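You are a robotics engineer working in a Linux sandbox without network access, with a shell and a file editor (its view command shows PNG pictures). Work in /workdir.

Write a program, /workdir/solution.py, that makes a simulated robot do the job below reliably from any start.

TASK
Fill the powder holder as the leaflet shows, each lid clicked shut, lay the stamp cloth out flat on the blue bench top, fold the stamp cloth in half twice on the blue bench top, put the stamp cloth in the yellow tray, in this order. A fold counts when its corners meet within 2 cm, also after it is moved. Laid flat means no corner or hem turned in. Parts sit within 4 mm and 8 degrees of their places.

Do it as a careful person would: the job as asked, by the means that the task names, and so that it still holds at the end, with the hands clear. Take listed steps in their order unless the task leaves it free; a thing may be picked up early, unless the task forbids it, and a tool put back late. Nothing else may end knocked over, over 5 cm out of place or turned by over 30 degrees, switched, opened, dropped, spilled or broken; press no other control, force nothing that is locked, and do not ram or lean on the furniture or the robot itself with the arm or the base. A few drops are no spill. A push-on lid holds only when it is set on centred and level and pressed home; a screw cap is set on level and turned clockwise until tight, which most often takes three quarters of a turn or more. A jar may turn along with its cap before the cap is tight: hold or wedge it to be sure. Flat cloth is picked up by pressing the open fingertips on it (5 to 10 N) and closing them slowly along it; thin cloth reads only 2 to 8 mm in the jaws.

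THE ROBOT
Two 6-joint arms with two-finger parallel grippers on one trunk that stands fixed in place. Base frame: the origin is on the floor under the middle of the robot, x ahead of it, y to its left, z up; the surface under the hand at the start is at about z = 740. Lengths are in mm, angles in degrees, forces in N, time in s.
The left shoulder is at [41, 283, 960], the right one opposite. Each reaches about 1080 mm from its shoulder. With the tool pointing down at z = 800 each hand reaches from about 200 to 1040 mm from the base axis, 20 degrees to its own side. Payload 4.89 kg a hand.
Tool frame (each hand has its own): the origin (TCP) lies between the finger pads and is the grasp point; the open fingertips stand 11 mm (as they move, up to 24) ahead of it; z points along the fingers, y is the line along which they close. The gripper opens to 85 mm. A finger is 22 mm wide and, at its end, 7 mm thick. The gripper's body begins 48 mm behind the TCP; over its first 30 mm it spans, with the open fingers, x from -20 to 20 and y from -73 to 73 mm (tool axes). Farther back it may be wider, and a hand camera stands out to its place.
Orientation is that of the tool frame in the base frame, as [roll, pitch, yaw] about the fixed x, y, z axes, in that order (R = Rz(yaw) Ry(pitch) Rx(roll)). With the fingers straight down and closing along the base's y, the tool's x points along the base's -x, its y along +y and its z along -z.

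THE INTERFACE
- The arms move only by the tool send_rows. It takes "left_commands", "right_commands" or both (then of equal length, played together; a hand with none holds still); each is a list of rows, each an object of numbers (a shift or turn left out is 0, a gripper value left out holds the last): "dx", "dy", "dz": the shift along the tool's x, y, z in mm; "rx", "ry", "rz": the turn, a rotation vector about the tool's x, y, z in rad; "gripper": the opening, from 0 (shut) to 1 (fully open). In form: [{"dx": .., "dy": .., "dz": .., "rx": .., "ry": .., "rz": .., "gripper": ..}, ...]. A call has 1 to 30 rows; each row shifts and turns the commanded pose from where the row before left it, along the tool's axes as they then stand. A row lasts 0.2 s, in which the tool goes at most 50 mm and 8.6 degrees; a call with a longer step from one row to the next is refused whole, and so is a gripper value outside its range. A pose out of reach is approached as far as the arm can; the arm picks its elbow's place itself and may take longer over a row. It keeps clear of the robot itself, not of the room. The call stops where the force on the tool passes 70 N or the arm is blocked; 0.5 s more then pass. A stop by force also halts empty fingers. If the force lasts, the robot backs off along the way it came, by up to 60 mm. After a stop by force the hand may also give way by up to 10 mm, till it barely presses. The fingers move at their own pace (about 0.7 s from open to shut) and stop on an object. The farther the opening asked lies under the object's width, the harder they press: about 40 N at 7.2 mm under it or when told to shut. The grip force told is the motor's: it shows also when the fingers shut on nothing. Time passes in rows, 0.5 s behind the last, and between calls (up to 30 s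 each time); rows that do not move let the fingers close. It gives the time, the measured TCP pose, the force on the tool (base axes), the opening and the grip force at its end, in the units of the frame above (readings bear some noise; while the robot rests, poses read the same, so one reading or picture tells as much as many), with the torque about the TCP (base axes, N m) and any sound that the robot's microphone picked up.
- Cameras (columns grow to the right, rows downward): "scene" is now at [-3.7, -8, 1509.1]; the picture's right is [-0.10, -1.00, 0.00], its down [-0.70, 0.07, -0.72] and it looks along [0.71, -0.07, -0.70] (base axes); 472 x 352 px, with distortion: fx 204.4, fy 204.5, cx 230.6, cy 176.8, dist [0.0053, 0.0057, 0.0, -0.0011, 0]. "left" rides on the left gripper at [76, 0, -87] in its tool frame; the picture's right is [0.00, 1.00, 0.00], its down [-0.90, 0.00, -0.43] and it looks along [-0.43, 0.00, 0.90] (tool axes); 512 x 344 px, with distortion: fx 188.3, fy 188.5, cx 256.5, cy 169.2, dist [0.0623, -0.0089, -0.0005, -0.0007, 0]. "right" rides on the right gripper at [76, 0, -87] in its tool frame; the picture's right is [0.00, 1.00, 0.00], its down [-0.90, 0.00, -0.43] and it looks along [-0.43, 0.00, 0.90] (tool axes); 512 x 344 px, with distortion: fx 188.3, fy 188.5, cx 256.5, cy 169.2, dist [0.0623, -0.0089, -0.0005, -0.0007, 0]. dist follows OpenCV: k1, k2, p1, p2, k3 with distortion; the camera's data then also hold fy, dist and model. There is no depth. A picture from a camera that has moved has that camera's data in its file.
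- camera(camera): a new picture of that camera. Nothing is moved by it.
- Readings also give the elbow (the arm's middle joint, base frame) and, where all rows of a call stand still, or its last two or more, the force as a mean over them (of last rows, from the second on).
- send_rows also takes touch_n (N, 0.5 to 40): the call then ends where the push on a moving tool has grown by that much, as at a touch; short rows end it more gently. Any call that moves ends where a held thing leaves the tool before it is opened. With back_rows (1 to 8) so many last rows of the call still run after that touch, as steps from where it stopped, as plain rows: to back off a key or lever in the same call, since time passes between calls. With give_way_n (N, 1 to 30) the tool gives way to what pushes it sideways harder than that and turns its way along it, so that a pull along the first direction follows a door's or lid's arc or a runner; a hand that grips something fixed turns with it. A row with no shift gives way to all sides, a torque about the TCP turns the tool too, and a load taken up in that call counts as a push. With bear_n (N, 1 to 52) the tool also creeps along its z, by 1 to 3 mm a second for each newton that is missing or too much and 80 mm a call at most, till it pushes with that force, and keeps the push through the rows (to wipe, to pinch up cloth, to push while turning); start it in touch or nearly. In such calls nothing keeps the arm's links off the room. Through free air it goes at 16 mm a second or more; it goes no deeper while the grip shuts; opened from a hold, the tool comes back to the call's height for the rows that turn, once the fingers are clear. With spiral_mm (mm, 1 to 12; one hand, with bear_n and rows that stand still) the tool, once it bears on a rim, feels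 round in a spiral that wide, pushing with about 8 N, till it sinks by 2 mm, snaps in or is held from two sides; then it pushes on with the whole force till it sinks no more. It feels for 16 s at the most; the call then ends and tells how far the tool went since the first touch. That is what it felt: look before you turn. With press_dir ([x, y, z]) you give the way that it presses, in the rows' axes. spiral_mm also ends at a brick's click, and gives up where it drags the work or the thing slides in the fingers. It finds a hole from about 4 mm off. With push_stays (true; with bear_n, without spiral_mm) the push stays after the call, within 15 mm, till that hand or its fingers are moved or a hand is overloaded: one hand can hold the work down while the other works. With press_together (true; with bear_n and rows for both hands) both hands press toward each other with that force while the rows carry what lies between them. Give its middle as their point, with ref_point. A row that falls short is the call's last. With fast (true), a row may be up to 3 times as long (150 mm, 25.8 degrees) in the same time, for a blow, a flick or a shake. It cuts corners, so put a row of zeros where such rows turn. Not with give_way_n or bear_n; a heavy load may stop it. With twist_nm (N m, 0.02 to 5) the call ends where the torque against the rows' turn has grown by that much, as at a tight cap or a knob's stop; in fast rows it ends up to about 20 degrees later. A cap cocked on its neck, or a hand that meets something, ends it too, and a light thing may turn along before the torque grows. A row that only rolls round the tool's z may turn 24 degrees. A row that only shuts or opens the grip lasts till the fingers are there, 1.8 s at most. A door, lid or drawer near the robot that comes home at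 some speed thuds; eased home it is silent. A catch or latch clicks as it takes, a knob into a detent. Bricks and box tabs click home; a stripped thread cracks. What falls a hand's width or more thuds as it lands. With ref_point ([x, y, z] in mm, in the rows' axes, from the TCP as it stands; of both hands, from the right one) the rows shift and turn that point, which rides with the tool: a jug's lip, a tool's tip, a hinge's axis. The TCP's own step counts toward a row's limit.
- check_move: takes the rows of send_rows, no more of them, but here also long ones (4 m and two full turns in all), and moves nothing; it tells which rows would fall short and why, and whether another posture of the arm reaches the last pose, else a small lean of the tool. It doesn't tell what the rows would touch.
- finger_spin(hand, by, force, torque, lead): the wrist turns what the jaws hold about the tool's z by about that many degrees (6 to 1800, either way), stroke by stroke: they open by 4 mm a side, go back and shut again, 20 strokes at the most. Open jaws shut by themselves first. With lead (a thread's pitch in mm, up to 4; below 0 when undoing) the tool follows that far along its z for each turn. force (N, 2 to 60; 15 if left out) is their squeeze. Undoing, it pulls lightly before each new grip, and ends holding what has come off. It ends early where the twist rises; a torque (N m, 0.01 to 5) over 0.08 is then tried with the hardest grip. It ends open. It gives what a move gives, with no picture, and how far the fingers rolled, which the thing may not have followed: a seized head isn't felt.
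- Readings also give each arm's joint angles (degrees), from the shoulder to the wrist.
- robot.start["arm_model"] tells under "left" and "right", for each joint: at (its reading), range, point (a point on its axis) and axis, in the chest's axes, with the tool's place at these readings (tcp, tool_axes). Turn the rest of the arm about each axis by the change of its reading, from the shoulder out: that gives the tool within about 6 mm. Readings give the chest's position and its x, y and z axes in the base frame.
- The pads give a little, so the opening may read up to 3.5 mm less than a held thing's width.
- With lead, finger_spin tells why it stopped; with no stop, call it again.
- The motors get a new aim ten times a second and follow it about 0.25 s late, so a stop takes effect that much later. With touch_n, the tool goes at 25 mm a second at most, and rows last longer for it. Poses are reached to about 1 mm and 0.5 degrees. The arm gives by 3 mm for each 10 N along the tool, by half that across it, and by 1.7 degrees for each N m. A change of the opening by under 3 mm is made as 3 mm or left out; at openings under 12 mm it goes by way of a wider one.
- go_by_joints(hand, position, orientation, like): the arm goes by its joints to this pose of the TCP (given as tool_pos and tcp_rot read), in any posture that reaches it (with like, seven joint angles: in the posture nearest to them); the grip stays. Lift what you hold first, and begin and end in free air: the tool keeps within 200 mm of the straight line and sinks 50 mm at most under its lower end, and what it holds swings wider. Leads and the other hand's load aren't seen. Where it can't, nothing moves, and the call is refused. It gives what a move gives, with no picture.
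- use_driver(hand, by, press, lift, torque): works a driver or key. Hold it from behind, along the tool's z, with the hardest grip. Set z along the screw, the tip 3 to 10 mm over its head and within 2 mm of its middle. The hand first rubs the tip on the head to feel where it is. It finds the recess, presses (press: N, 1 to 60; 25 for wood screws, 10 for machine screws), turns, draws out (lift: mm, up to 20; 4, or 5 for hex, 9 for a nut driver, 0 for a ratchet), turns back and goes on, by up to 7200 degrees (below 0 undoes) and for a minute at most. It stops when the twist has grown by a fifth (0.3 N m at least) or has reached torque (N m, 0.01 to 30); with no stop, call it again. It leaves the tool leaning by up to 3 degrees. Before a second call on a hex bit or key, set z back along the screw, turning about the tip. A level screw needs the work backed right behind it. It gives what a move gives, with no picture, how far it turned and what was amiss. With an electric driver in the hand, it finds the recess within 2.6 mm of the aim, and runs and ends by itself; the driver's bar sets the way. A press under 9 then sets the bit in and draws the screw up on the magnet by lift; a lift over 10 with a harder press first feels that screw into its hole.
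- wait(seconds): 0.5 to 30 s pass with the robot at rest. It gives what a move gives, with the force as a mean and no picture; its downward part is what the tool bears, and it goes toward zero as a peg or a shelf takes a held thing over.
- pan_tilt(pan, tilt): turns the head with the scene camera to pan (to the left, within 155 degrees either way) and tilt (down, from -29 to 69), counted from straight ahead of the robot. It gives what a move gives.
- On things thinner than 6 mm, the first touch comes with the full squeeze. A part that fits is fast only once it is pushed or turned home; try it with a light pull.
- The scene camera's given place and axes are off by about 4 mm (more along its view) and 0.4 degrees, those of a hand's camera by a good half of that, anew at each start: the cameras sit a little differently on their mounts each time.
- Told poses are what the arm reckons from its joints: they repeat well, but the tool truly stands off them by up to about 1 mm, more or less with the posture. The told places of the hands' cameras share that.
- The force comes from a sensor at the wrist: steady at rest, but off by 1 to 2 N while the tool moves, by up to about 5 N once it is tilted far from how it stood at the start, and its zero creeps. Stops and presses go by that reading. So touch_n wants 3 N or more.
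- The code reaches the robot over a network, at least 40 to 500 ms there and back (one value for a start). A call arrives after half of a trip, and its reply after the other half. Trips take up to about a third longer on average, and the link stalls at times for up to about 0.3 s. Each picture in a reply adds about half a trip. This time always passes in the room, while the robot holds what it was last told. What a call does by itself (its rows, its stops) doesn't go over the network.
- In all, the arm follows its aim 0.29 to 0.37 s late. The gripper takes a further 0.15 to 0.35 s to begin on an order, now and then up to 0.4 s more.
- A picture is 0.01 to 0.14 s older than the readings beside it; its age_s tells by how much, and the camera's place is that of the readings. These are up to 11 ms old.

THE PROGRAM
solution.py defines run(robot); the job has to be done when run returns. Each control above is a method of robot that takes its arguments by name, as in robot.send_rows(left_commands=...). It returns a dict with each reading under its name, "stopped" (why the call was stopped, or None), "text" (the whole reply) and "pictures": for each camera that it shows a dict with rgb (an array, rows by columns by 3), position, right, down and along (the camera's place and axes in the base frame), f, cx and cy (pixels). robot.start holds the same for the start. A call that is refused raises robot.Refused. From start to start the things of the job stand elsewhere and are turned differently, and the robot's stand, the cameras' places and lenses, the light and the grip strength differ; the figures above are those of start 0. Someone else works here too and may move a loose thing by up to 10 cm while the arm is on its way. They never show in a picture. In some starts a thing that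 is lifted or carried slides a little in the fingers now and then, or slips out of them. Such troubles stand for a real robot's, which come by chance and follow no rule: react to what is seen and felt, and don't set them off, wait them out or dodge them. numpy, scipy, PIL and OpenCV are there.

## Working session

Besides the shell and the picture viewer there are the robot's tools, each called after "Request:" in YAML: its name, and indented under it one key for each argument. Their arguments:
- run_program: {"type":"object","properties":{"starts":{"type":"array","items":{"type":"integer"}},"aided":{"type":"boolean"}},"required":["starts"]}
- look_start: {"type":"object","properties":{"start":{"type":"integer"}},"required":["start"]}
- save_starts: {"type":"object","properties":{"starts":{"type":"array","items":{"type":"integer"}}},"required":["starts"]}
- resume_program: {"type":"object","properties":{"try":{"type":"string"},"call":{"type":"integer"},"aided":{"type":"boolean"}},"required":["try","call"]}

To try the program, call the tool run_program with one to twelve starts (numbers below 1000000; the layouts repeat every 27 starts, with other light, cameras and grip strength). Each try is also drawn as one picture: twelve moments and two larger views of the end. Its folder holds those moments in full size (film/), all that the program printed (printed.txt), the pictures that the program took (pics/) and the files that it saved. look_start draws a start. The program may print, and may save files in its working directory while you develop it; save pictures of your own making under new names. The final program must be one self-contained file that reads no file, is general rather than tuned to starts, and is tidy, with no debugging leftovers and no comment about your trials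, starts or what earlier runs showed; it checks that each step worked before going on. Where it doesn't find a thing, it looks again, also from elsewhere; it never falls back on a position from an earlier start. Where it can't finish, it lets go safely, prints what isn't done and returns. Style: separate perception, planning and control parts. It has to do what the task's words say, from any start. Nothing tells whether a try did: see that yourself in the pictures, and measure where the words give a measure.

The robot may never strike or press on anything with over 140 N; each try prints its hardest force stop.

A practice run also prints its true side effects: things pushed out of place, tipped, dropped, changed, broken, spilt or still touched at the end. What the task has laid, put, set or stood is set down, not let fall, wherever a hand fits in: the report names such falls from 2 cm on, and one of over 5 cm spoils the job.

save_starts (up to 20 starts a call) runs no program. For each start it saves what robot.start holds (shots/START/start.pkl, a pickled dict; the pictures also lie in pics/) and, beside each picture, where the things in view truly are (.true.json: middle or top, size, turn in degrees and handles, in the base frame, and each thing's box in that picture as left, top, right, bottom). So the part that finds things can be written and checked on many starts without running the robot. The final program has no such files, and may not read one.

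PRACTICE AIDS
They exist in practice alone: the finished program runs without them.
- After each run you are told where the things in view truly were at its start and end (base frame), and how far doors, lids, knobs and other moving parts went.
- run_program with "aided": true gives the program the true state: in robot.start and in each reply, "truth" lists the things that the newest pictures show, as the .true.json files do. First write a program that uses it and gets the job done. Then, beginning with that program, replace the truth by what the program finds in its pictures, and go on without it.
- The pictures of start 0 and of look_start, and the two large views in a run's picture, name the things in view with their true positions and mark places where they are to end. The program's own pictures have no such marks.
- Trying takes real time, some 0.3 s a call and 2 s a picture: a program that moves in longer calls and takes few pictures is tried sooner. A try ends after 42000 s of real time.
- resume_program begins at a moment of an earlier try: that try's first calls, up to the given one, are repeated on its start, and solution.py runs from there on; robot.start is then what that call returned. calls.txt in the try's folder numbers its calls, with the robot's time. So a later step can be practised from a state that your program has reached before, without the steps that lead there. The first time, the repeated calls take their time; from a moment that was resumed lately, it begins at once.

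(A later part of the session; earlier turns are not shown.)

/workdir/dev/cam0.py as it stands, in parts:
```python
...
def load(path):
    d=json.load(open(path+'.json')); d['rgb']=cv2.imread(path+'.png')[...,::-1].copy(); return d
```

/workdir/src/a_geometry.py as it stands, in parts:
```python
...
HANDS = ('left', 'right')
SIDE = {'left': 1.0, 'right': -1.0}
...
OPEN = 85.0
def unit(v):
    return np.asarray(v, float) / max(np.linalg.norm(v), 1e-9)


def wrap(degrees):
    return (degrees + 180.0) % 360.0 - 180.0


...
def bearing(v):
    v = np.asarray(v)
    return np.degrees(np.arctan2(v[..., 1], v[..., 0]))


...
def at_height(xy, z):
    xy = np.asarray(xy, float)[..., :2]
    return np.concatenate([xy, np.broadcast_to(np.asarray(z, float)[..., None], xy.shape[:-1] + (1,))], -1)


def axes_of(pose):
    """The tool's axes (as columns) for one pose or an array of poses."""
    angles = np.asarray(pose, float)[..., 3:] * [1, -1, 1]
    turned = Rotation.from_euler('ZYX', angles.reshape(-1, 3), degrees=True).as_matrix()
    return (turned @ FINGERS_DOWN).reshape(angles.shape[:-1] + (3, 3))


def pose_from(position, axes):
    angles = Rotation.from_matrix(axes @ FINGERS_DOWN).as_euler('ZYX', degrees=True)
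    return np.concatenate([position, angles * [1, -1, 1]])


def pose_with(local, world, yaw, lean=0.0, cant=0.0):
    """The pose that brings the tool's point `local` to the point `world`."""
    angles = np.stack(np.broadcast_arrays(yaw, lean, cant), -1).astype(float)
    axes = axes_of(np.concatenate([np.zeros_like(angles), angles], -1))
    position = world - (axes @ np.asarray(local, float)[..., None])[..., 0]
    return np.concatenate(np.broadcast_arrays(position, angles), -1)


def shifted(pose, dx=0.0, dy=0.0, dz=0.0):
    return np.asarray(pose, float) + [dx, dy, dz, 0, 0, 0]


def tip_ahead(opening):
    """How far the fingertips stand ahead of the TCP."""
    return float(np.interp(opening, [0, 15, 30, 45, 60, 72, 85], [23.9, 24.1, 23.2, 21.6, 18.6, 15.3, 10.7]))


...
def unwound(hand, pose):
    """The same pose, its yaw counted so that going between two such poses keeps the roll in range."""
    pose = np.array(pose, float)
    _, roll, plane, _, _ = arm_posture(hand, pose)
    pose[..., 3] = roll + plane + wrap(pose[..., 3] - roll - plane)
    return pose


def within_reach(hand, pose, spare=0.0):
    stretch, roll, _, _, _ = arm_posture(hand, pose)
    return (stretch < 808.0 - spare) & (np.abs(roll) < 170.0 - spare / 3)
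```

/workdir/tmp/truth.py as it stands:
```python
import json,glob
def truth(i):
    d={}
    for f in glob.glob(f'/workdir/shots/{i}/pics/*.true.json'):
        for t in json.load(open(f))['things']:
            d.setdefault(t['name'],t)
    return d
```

```bash
cd /workdir && cat > src/b_view.py <<'E'


# ======================================================================================
# Perception: pictures. A colour is (log red/green, log blue/green, log brightness), all
# counted from the bench's blue in the same picture, which takes out light and colour cast.
# ======================================================================================

BENCH_Z = 740.0
COLOURS = {
    'blue': (0.0, 0.0), 'white': (0.13, -0.12), 'gold': (0.29, -0.51), 'teal': (-0.53, -0.11),
    'red': (1.03, -0.14), 'purple': (0.29, 0.22), 'brown': (0.36, -0.31), 'wood': (0.46, -0.49),
    'yellow': (0.35, -0.97)}
GRIPPER_OUTLINE = np.array([[0, 0.74], [0.27, 0.74], [0.38, 0.66], [0.49, 0.53], [0.34, 0.37], [0.34, 0.14],
                            [0.47, 0.14], [0.68, 0.37], [1.05, 0.53], [1.5, 0.83], [1.5, 1.1], [0, 1.1]])


def plan_grid(low, high, step):
    """Points of the bench's plane, as an array of rows (x) by columns (y)."""
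    return np.stack(np.meshgrid(np.arange(low[0], high[0], step), np.arange(low[1], high[1], step),
                                indexing='ij'), -1)


class View:
    """A hand camera's picture with the camera's place."""

    def __init__(self, picture, cast=None):
        self.origin = np.array(picture['position'], float)
        u, _, vt = np.linalg.svd(np.array([picture[k] for k in ('right', 'down', 'along')], float))
        self.axes = u @ vt
        self.focal = np.array([picture['f'], picture.get('fy', picture['f'])])
        self.middle = np.array([picture['cx'], picture['cy']])
        self.lens = picture['dist']
        self.rgb = np.asarray(picture['rgb'], np.float32)
        self.clear = np.ones(self.rgb.shape[:2], np.float32)
        for mirror in (1, -1):
            cv2.fillPoly(self.clear, [np.int32(GRIPPER_OUTLINE * [mirror, 1] * self.focal + self.middle)], 0)
        logs = np.log(cv2.GaussianBlur(self.rgb, (0, 0), 0.6) + 6)
        colour = np.dstack([logs[..., 0] - logs[..., 1], logs[..., 2] - logs[..., 1], logs.mean(-1)])
        self.cast = self._commonest(colour) if cast is None else cast
        bench = (np.linalg.norm(colour[..., :2] - self.cast, axis=-1) < 0.06) & (self.clear > 0)
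        level = np.percentile(colour[..., 2][bench if bench.sum() > 500 else self.clear > 0], 60)
        self.colour = colour - np.float32([*self.cast, level])

    def _commonest(self, colour):
        """The hue that covers most of the surface under the camera."""
        points = at_height(self.origin[:2] + plan_grid((0, -300), (300, 300), 4), BENCH_Z)
        hues = self.sample(colour, points)[self.sample(self.clear, points) > 0.99][:, :2]
        counts, first, second = np.histogram2d(*hues.T, bins=100, range=[[-1, 1], [-1, 1]])
        i, j = np.unravel_index(ndimage.gaussian_filter(counts, 1).argmax(), counts.shape)
        return np.median(hues[np.linalg.norm(hues - [first[i] + 0.01, second[j] + 0.01], axis=1) < 0.06], 0)

    def project(self, points):
        local = (np.asarray(points, float) - self.origin) @ self.axes.T
        x, y = np.moveaxis(local[..., :2] / np.maximum(local[..., 2:], 1e-3), -1, 0)
        k1, k2, p1, p2, k3 = self.lens
        r2 = np.minimum(x * x + y * y, 3.5)
        gain = 1 + r2 * (k1 + r2 * (k2 + r2 * k3))
        bent = np.stack([x * gain + 2 * p1 * x * y + p2 * (r2 + 2 * x * x),
                         y * gain + 2 * p2 * x * y + p1 * (r2 + 2 * y * y)], -1)
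        return np.where(r2[..., None] < 3.5, bent * self.focal + self.middle, -1e4)

    def sample(self, image, points):
        """The values of an image of this view's size at a two-dimensional array of points."""
        return cv2.remap(image, self.project(points).astype(np.float32), None, cv2.INTER_LINEAR)

    def likeness(self, name, width=0.12):
        """How much each pixel looks like the colour, from 0 to 1."""
        miss = np.linalg.norm(self.colour[..., :2] - np.float32(COLOURS[name]), axis=-1)
        return 1 / (1 + (miss / width) ** 4)
E
cat > src/e_body.py <<'E'


# ======================================================================================
# Control: the arms.
# ======================================================================================

class Trouble(Exception):
    """A step that did not go as planned."""


class Body:
    """Moves the hands along poses of the base frame, and takes their pictures."""

    def __init__(self, robot):
        self.robot = robot
        self.state = robot.start
        self.cast = dict.fromkeys(HANDS)

    def pose(self, hand):
        axes = Rotation.from_euler('xyz', self.state[hand + '_tcp_rot'], degrees=True).as_matrix()
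        return unwound(hand, pose_from(self.state[hand + '_tool_pos'], axes))

    def width(self, hand):
        return self.state[hand + '_width']

    def force(self, hand):
        return np.array(self.state[hand + '_contact_force'])

    def look(self, hand):
        view = View(self.robot.camera(camera=hand)['pictures'][hand], self.cast[hand])
        self.cast[hand] = view.cast
        return view

    def send(self, rows, **options):
        """Plays rows for one or both hands; tells whether they ran to their end."""
        for k in range(0, len(next(iter(rows.values()))), 30):
            self.state = self.robot.send_rows(**{h + '_commands': r[k:k + 30] for h, r in rows.items()}, **options)
            if self.state['stopped'] or 'out of reach' in self.state['text']:
                return False
        return True

    def go(self, paths, grip=None, step=45.0, swing=8.0, **options):
        """Takes each hand through its poses, the hands keeping time; tells whether they arrived."""
        tracks = {h: np.vstack([self.pose(h), unwound(h, np.atleast_2d(p))]) for h, p in paths.items()}
        legs = [np.diff(track, axis=0) for track in tracks.values()]
        lengths = [np.maximum(np.linalg.norm(leg[:, :3], axis=1) / step, np.linalg.norm(leg[:, 3:], axis=1) / swing)
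                   for leg in legs]
        counts = np.ceil(np.max(lengths, 0)).astype(int).clip(1)
        rows = {}
        for hand, track in tracks.items():
            poses = np.vstack([track[0]] + [np.linspace(a, b, n + 1)[1:] for a, b, n in zip(track, track[1:], counts)])
            axes = axes_of(poses)
            shifts = np.einsum('nji,nj->ni', axes[:-1], np.diff(poses[:, :3], axis=0))
            turns = Rotation.from_matrix(axes[:-1].transpose(0, 2, 1) @ axes[1:]).as_rotvec()
            rows[hand] = [dict(zip(('dx', 'dy', 'dz', 'rx', 'ry', 'rz'), row))
                          for row in np.hstack([shifts, turns]).tolist()]
            if grip is not None:
                rows[hand][0]['gripper'] = grip / OPEN
        if swing > 8.5 or step > 49:
            options['fast'] = True
        return self.send(rows, **options)

    def grip(self, hands, *openings, before=0, **options):
        """Sets the fingers to the openings in turn, after `before` rows at rest."""
        rows = [{'dz': 0.0}] * before + [{'gripper': opening / OPEN} for opening in openings] + [{'dz': 0.0}]
        return self.send({hand: rows for hand in hands}, **options)
E
cat > dev/devlib.py <<'E'


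import time, os, pickle, re
T0 = time.time()
START = int((re.findall(r'start(\d+)', os.getcwd()) or [0])[-1])
def log(*a):
    with open('log.txt', 'a') as f: print(*[np.round(x, 1).tolist() if isinstance(x, (np.ndarray, float)) else x for x in a], file=f)
_send = Body.send
def send(self, rows, **o):
    ok = _send(self, rows, **o)
    if not ok: log('   !', round(self.state['clock'], 1), [l[:150] for l in self.state['text'].split('\n') if 'reach' in l or 'stop' in l])
    return ok
Body.send = send
def truth(b): return {t['name']: t for t in b.state.get('truth', [])}
def rep(b, tag, hands=HANDS):
    log(f"{tag} t={b.state['clock']:.1f}/{time.time()-T0:.0f}", *[f"| {h[0]} {np.round(b.pose(h)).astype(int).tolist()} F={np.round(b.force(h),1).tolist()} w={b.width(h)}" for h in hands])
def cl(b, tag):
    t = truth(b).get('stamp cloth')
    if not t: log('  ', tag, 'no truth'); return None
    c = np.array(t['own_corners'])
    log('  ', tag, (c-[0,0,740]).astype(int).tolist(), 'open', t['lies_open'], 'top', t['top_z'], 'sides', np.round(np.linalg.norm(c-np.roll(c,-1,0),axis=1)).astype(int).tolist())
    return c
def snap(b, view, name, c, r=190):
    g = plan_grid((c[0]-r, c[1]-r), (c[0]+r, c[1]+r), 1.0)[::-1, ::-1]
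    im = np.clip(view.sample(view.rgb, at_height(g, 742))*1.3, 0, 255).astype(np.uint8)
    t = truth(b).get('stamp cloth')
    for k, p in enumerate(t['own_corners'] if t else []):
        q = (int(c[1]+r-1-p[1]), int(c[0]+r-1-p[0])); cv2.circle(im, q, 2, (255,255,0), -1)
    cv2.putText(im, f'{START} {name}', (5,15), 0, .5, (255,255,255), 1)
    cv2.imwrite(f'top_{name}.png', im[..., ::-1])
E
cat > tmp/c3.py <<'E'
import sys; sys.path.insert(0,'tmp')
from truth import truth
import numpy as np
for i in range(27):
    T=truth(i); b=T['blue bench top']['top']; e=b[0]-269
    pts=[]
    for n,t in T.items():
        if 'jar' in n or 'dab' in n or 'brush' in n: pts.append((*t['centre'][:2],22))
        if n in('powder holder','yellow tray','powder leaflet'):
            a=np.radians(t['yaw']); u=np.array([np.cos(a),np.sin(a)]); w=np.array([-u[1],u[0]])
            for p in np.linspace(-.5,.5,15):
                for q in np.linspace(-.5,.5,9): pts.append((*(t['centre'][:2]+u*p*t['size'][0]+w*q*t['size'][1]),0))
    P=np.array(pts); best=max((min(np.hypot(np.maximum(0,P[:,0]-e-290),np.maximum(0,abs(P[:,1]-y)-125))-P[:,2]),y) for y in range(-160,60,10))
    print(i,e,b[1],'clear %.0f at y=%d'%best, 'cloth',T['stamp cloth']['centre'][:2],T['stamp cloth']['lies_open'],'holder',T['powder holder']['centre'][:2],T['powder holder']['yaw'],'tray',T['yellow tray']['centre'][:2],T['yellow tray']['yaw'])
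E
python3 tmp/c3.py
```

```text
0 600.0 -75.0 clear 20 at y=-160 cloth [747.0, -94.0] 0.45 holder [955.0, -74.0] -79.0 tray [895.0, -431.0] -95.0
1 600.0 -75.0 clear 9 at y=-160 cloth [742.0, -139.0] 0.46 holder [940.0, -97.0] -86.0 tray [787.0, -451.0] -113.0Traceback (most recent call last):
  File "/workdir/tmp/c3.py", line 14, in <module>
    print(i,e,b[1],'clear %.0f at y=%d'%best, 'cloth',T['stamp cloth']['centre'][:2],T['stamp cloth']['lies_open'],'holder',T['powder holder']['centre'][:2],T['powder holder']['yaw'],'tray',T['yellow tray']['centre'][:2],T['yellow tray']['yaw'])
                                                                                                                                                                                              ~^^^^^^^^^^^^^^^
KeyError: 'yellow tray'
```

```bash
cd /workdir && sed -i "s/,'tray',T\['yellow tray'\].*$/,'tray',T.get('yellow tray',{}).get('centre'),T.get('yellow tray',{}).get('yaw'),len(T))/" tmp/c3.py && python3 tmp/c3.py | sed 's/\.0//g'
```

```text
0 600 -75 clear 20 at y=-160 cloth [747, -94] 0.45 holder [955, -74] -79 tray [895, -431, 751] -95 15
1 600 -75 clear 9 at y=-160 cloth [742, -139] 0.46 holder [940, -97] -86 tray [787, -451, 751] -113 15
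2 600 -75 clear 0 at y=-100 cloth [738, -131] 0.34 holder [931, -106] 83 tray None None 14
3 600 -75 clear 28 at y=-70 cloth [724, -159] 0.38 holder [988, -119] -109 tray [786, -443, 751] -94 16
4 650 -175 clear -22 at y=50 cloth [782, -192] 0.35 holder [1027, -204] -122 tray [900, -529, 751] -90 15
5 600 -75 clear 31 at y=-160 cloth [748, -110] 0.34 holder [972, -106] 85 tray [843, -450, 751] -79 15
6 650 -175 clear -22 at y=50 cloth [795, -267] 0.36 holder [974, -190] -89 tray None None 14
7 600 -75 clear 28 at y=-140 cloth [739, -85] 0.35 holder [1004, -147] 109 tray [759, -415, 751] -82 15
8 600 -75 clear 27 at y=-160 cloth [737, -120] 0.3 holder [970, -98] -76 tray None None 14
9 600 -75 clear 0 at y=-120 cloth [748, -110] 0.34 holder [964, -106] -58 tray [833, -423, 751] -110 15
10 600 -75 clear 4 at y=-150 cloth [780, -116] 0.35 holder [933, -129] -89 tray [786, -449, 751] -120 16
11 650 -125 clear -5 at y=-160 cloth [796, -160] 0.34 holder [1024, -37] 179 tray [811, -435, 751] -113 15
12 600 -75 clear 2 at y=-110 cloth [735, -97] 0.33 holder [1042, -156] 89 tray [779, -365, 751] -101 15
13 600 -75 clear 0 at y=-130 cloth [726, -98] 0.38 holder [954, -114] 73 tray [869, -434, 751] -77 15
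14 600 -75 clear 23 at y=-120 cloth [748, -110] 0.34 holder [1022, -178] 82 tray [724, -377, 751] -95 15
15 600 -175 clear -22 at y=50 cloth [748, -210] 0.34 holder [1035, -285] 94 tray [751, -545, 751] -75 16
16 600 -25 clear 21 at y=-70 cloth [760, -99] 0.37 holder [959, -36] -94 tray [773, -371, 751] -93 16
17 600 -25 clear 10 at y=-30 cloth [748, -60] 0.34 holder [993, -62] 61 tray [781, -378, 751] -125 16
18 600 -75 clear 16 at y=-160 cloth [728, -161] 0.26 holder [951, -117] -84 tray None None 14
19 600 -75 clear 0 at y=-110 cloth [748, -110] 0.34 holder [969, -137] -122 tray [905, -445, 751] -65 15
20 600 -75 clear 2 at y=-120 cloth [748, -110] 0.34 holder [978, -131] 81 tray [760, -362, 751] -81 15
21 600 -75 clear -22 at y=50 cloth [748, -110] 0.34 holder [946, -122] 112 tray [790, -438, 751] -97 16
22 600 -75 clear 8 at y=-160 cloth [748, -110] 0.34 holder [960, -123] -73 tray [772, -431, 751] -79 15
23 600 -75 clear 0 at y=-70 cloth [748, -110] 0.34 holder [975, -129] -63 tray None None 15
24 600 -25 clear 0 at y=-50 cloth [748, -60] 0.34 holder [982, -45] 50 tray [861, -357, 751] -78 15
25 600 -25 clear 26 at y=-100 cloth [748, -60] 0.34 holder [775, 97] -1 tray [807, -367, 751] -89 15
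26 600 25 clear 0 at y=-40 cloth [748, -10] 0.34 holder [986, -57] 136 tray [744, -343, 751] -81 14
```

```bash
cd /workdir && cat > dev/clothlib.py <<'E'

def outline(view, near, r=260):
    low = np.array(near[:2]) - r
    g = at_height(plan_grid(low, low + 2 * r, 1.0), 742)
    m = cv2.GaussianBlur(view.sample(view.likeness('purple', 0.18) * view.clear, g), (0, 0), 1.0) > 0.5
    cs, _ = cv2.findContours(m.astype(np.uint8), cv2.RETR_EXTERNAL, cv2.CHAIN_APPROX_NONE)
    return max(cs, key=cv2.contourArea)[:, 0, ::-1] + low
def pinch_pose(hand, p, close, w, free=False):
    best = None
    for turn in ([0] if not free else [0, 15, -15, 30, -30, 45, -45, 60, -60, 90]):
      for yaw in (close - 90 + turn, close + 90 + turn):
        for lean in (0, 12, -12, 20, -20, 28, -28):
            o = pose_with([np.sign(lean) * 8, 0, tip_ahead(w)], at_height(p, 740), yaw, lean)
            o2 = pose_with([-np.sign(lean) * 8, 0, tip_ahead(w)], at_height(p, 740), yaw, lean)
            o = unwound(hand, o if o[2] > o2[2] else o2)
            if within_reach(hand, o, 6) and within_reach(hand, shifted(o, dz=60), 3):
                cost = abs(lean) + abs(turn) * .3 + 30 * max(0, np.sin(np.radians(yaw)) * SIDE[hand]) + abs(wrap(yaw)) * .05
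                if best is None or cost < best[0]: best = (cost, o)
    return best[1]
def pinch(b, P, w, force=7):
    b.go({h: shifted(o, dz=70) for h, o in P.items()}, grip=w, step=60, swing=16)
    b.go({h: [shifted(o, dz=20)] for h, o in P.items()}, step=25)
    b.go({h: [shifted(o, dz=5)] for h, o in P.items()}, step=8)
    b.grip(P, *([14] if w > 20 else []), 0, before=5, bear_n=force); rep(b, 'pinched', P)
def stretch(b, P, most=250):
    cur = {h: b.pose(h) for h in HANDS}
    d = cur['left'][:3] - cur['right'][:3]; n = np.linalg.norm(d); e = max(1, (most - n) / 2)
    b.go({h: shifted(cur[h], *(d / n * e * SIDE[h])) for h in HANDS}, step=3, touch_n=4)
    n = np.linalg.norm(b.pose('left')[:3] - b.pose('right')[:3]); rep(b, f'span {n:.0f}')
    return n
def topshot(b, name, c, hand='left'):
    o = [h for h in HANDS if h != hand][0]
    b.go({o: [720, SIDE[o] * 400, 900, *b.pose(o)[3:]], hand: pose_with([76, 0, -87], np.array([c[0], c[1], 1135]), 0, -8)}, grip=85, step=60, swing=16)
    p = b.robot.camera(camera=hand); b.state = {k: v for k, v in p.items() if k != 'pictures'}
    v = View(p['pictures'][hand], b.cast[hand]); b.cast[hand] = v.cast
    snap(b, v, name, c); pickle.dump(dict(pic=p['pictures'][hand], cast=v.cast, truth=truth(b)), open(f'top_{name}.pkl', 'wb'))
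    return v, cl(b, name)
def release(b, hands, w=30, rise=70):
    b.grip(hands, w)
    b.go({h: [shifted(b.pose(h), dz=15), shifted(b.pose(h), dz=rise)] for h in hands}, step=20)
E
cat > dev/e7.py <<'E'
VAR = {0: ('across', 20, 26), 1: ('along', 22, 24), 2: ('perp', 0, 24), 3: ('hem', 0, 24)}
def corner_pinch(hand, tip, along, body, var):
    kind, d, w = VAR[var]; bis = unit(along + body)
    if kind == 'across': return tip + bis * d, bearing(bis) + 90, w
    if kind == 'along': return tip + bis * d, bearing(bis), w
    if kind == 'perp': return tip + along * 14 + body * 17, bearing(body), w
    return tip + along * 17 + body * 14, bearing(along), w
def take_hem(b, c, pair, var):
    P = {}
    for h, (i, j) in zip(HANDS, (pair, pair[::-1])):
        k = [m for m in ((i + 1) % 4, (i - 1) % 4) if m != j][0]
        p, close, w = corner_pinch(h, c[i, :2], unit(c[j, :2] - c[i, :2]), unit(c[k, :2] - c[i, :2]), var)
        P[h] = pinch_pose(h, p, close, w, True)
    pinch(b, P, w); return P
def pair_at(c, d):
    k = np.argsort(-(c[:, :2] @ d))[:2]
    return sorted(k, key=lambda i: -c[i, 1])
def lay(b, P, edge, yc, far):
    cur = {h: b.pose(h) for h in HANDS}
    b.go({h: shifted(cur[h], dz=50) for h in HANDS}, step=15); rep(b, 'lifted')
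    d = cur['left'][:2] - cur['right'][:2]; n = np.linalg.norm(d); turn = wrap(90 - bearing(d))
    yaw = {h: cur[h][3] + turn for h in HANDS}
    def at(x, z, n, tilt=0):
        R = Rotation.from_euler('y', -tilt, degrees=True).as_matrix(); out = {}
        for h in HANDS:
            o = pose_from([0, 0, 0], R @ axes_of([0, 0, 0, yaw[h], 0, 0]))
            out[h] = pose_with([0, 0, 22], np.array([x, yc + SIDE[h] * n / 2, 740 + z]), *o[3:])
        return out
    def path(*a): return {h: [q[h] for q in a] for h in HANDS}
    b.go(at(edge + 130, 270, min(n, 200) - 8), step=35); cl(b, 'up')
    n = stretch(b, P, 236) - 4; cl(b, 'stretched'); b.robot.camera(camera='scene')
    if far:
        b.go(path(at(edge - 50, 270, n), at(edge - 50, 50, n)), step=35); cl(b, 'front')
        b.go(path(at(edge + 20, 35, n), at(edge + 230, 25, n), at(edge + 250, 8, n)), step=22)
    else:
        b.go(path(at(edge + 300, 270, n, 22), at(edge + 305, 235, n, 22)), step=25); cl(b, 'back')
        b.go(path(at(edge + 200, 160, n, 10), at(edge + 90, 50, n), at(edge + 30, 25, n), at(edge + 26, 8, n)), step=22)
    b.grip(HANDS, before=3, bear_n=3); rep(b, 'laid'); cl(b, 'laid')
    release(b, HANDS)
def fold(b, P, goal, height, name, lean=None):
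    cur = {h: b.pose(h) for h in P}; paths = {h: [] for h in P}
    for t in np.linspace(0, 1, 9)[1:]:
        s = (1 - np.cos(np.pi * t)) / 2
        for h in P:
            o = cur[h].copy(); o[:2] += goal[h] * s; o[2] += height * np.sin(np.pi * t) + 9 * t
            paths[h].append(o)
    b.go({h: p[:4] for h, p in paths.items()}, step=18); rep(b, name + ' top', P); cl(b, 'top')
    b.go({h: p[4:] for h, p in paths.items()}, step=18); cl(b, 'down')
    b.grip(P, before=3, bear_n=3); rep(b, name + ' down', P); cl(b, 'pressed'); b.robot.camera(camera='left')
    release(b, P, 26)
def run(robot):
    b = Body(robot); var = (START - 297) // 27 % 4
    T = truth(b); edge = T['blue bench top']['top'][0] - 269; yc = {3: -60, 16: -60, 14: -90}[START % 27]
    mid = [edge + 135, yc]
    v, c = topshot(b, '0', T['stamp cloth']['centre'], 'right')
    o = outline(v, T['stamp cloth']['centre']); P = {}
    for h, d in (('left', [1, .7]), ('right', [.6, -1])):
        tip = o[np.argmax(o @ d)]; inw = unit(o[np.linalg.norm(o - tip, axis=1) < 35].mean(0) - tip)
        P[h] = pinch_pose(h, tip + inw * 20, bearing(inw) + 90, 28, True)
    b.go({'right': [760, -330, 950, 0, 0, 0]}, step=60)
    pinch(b, P, 28); lay(b, P, edge, yc, True)
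    v, c = topshot(b, '1', mid)
    b.go({'left': [760, 150, 950, 0, 0, 0]}, step=60)
    P = take_hem(b, c, pair_at(c, [-1, 0]), var); lay(b, P, edge, yc, False)
    v, c = topshot(b, '2', mid)
    b.go({'left': [760, 150, 950, 0, 0, 0]}, step=60)
    P = take_hem(b, c, pair_at(c, [1, 0]), var); lay(b, P, edge, yc, True)
    v, c = topshot(b, '3', mid)
    b.go({'left': [760, 150, 950, 0, 0, 0]}, step=60)
    F, N = pair_at(c, [1, 0]), pair_at(c, [-1, 0])
    P = take_hem(b, c, F, var)
    fold(b, P, {h: (c[N[k], :2] - c[F[k], :2]) * (1 - 28 / 250) for k, h in enumerate(HANDS)}, 95, 'fold1')
    v, c = topshot(b, '4', mid)
E
cat src/a_geometry.py src/b_view.py src/e_body.py dev/devlib.py dev/clothlib.py dev/e7.py > solution.py && python3 - <<'E'
exec(open('/workdir/solution.py').read())
import pickle
d=pickle.load(open('/workdir/runs/008_start126/data.pkl','rb'))
s=[s for s in d['shots'] if s['tag']=='cloth'][0]
v=View(s['pic']); print(v.cast)
o=outline(v,d['truth']['stamp cloth']['centre']); print(len(o),o.min(0),o.max(0))
cv2.imwrite('/workdir/tmp/a.png',(v.rgb*(0.5+0.5*v.clear[...,None]))[...,::-1]+(1-v.clear[...,None])*[0,0,60])
print(pinch_pose('left',np.array([810,-105]),120,28,True), pinch_pose('right',np.array([790,-260]),40,28,True))
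E
```

```text
[ 0.00954524 -0.02476761]
571 [ 620. -277.] [812. -89.]
[ 812.57788065 -103.51165991  764.47369558 -150.          -12.
    0.        ] [ 790.   -260.    763.32  130.      0.      0.  ][ WARN:0@0.504] global loadsave.cpp:1063 imwrite_ Unsupported depth image for selected encoder is fallbacked to CV_8U.
```

View /workdir/tmp/a.png

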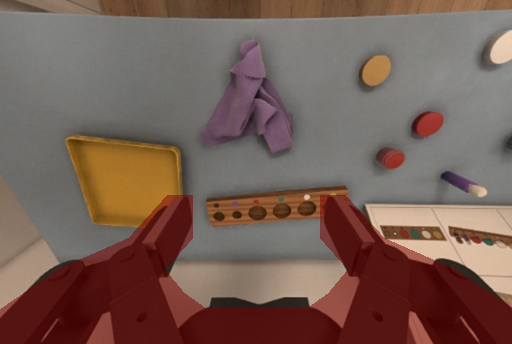

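```bash
cd /workdir && sed -i 's/\[\[0, 0.74\], \[0.27, 0.74\], \[0.38, 0.66\], \[0.49, 0.53\], \[0.34, 0.37\], \[0.34, 0.14\],/[[0, 0.62], [0.4, 0.62], [0.46, 0.53], [0.32, 0.37], [0.32, 0.1],/; s/\[0.47, 0.14\], \[0.68, 0.37\], \[1.05, 0.53\], \[1.5, 0.83\]/[0.48, 0.1], [0.7, 0.33], [1.05, 0.48], [1.5, 0.78]/' src/b_view.py && cat src/a_geometry.py src/b_view.py src/e_body.py dev/devlib.py dev/clothlib.py dev/e7.py > solution.py
```

```text
(no output)
```

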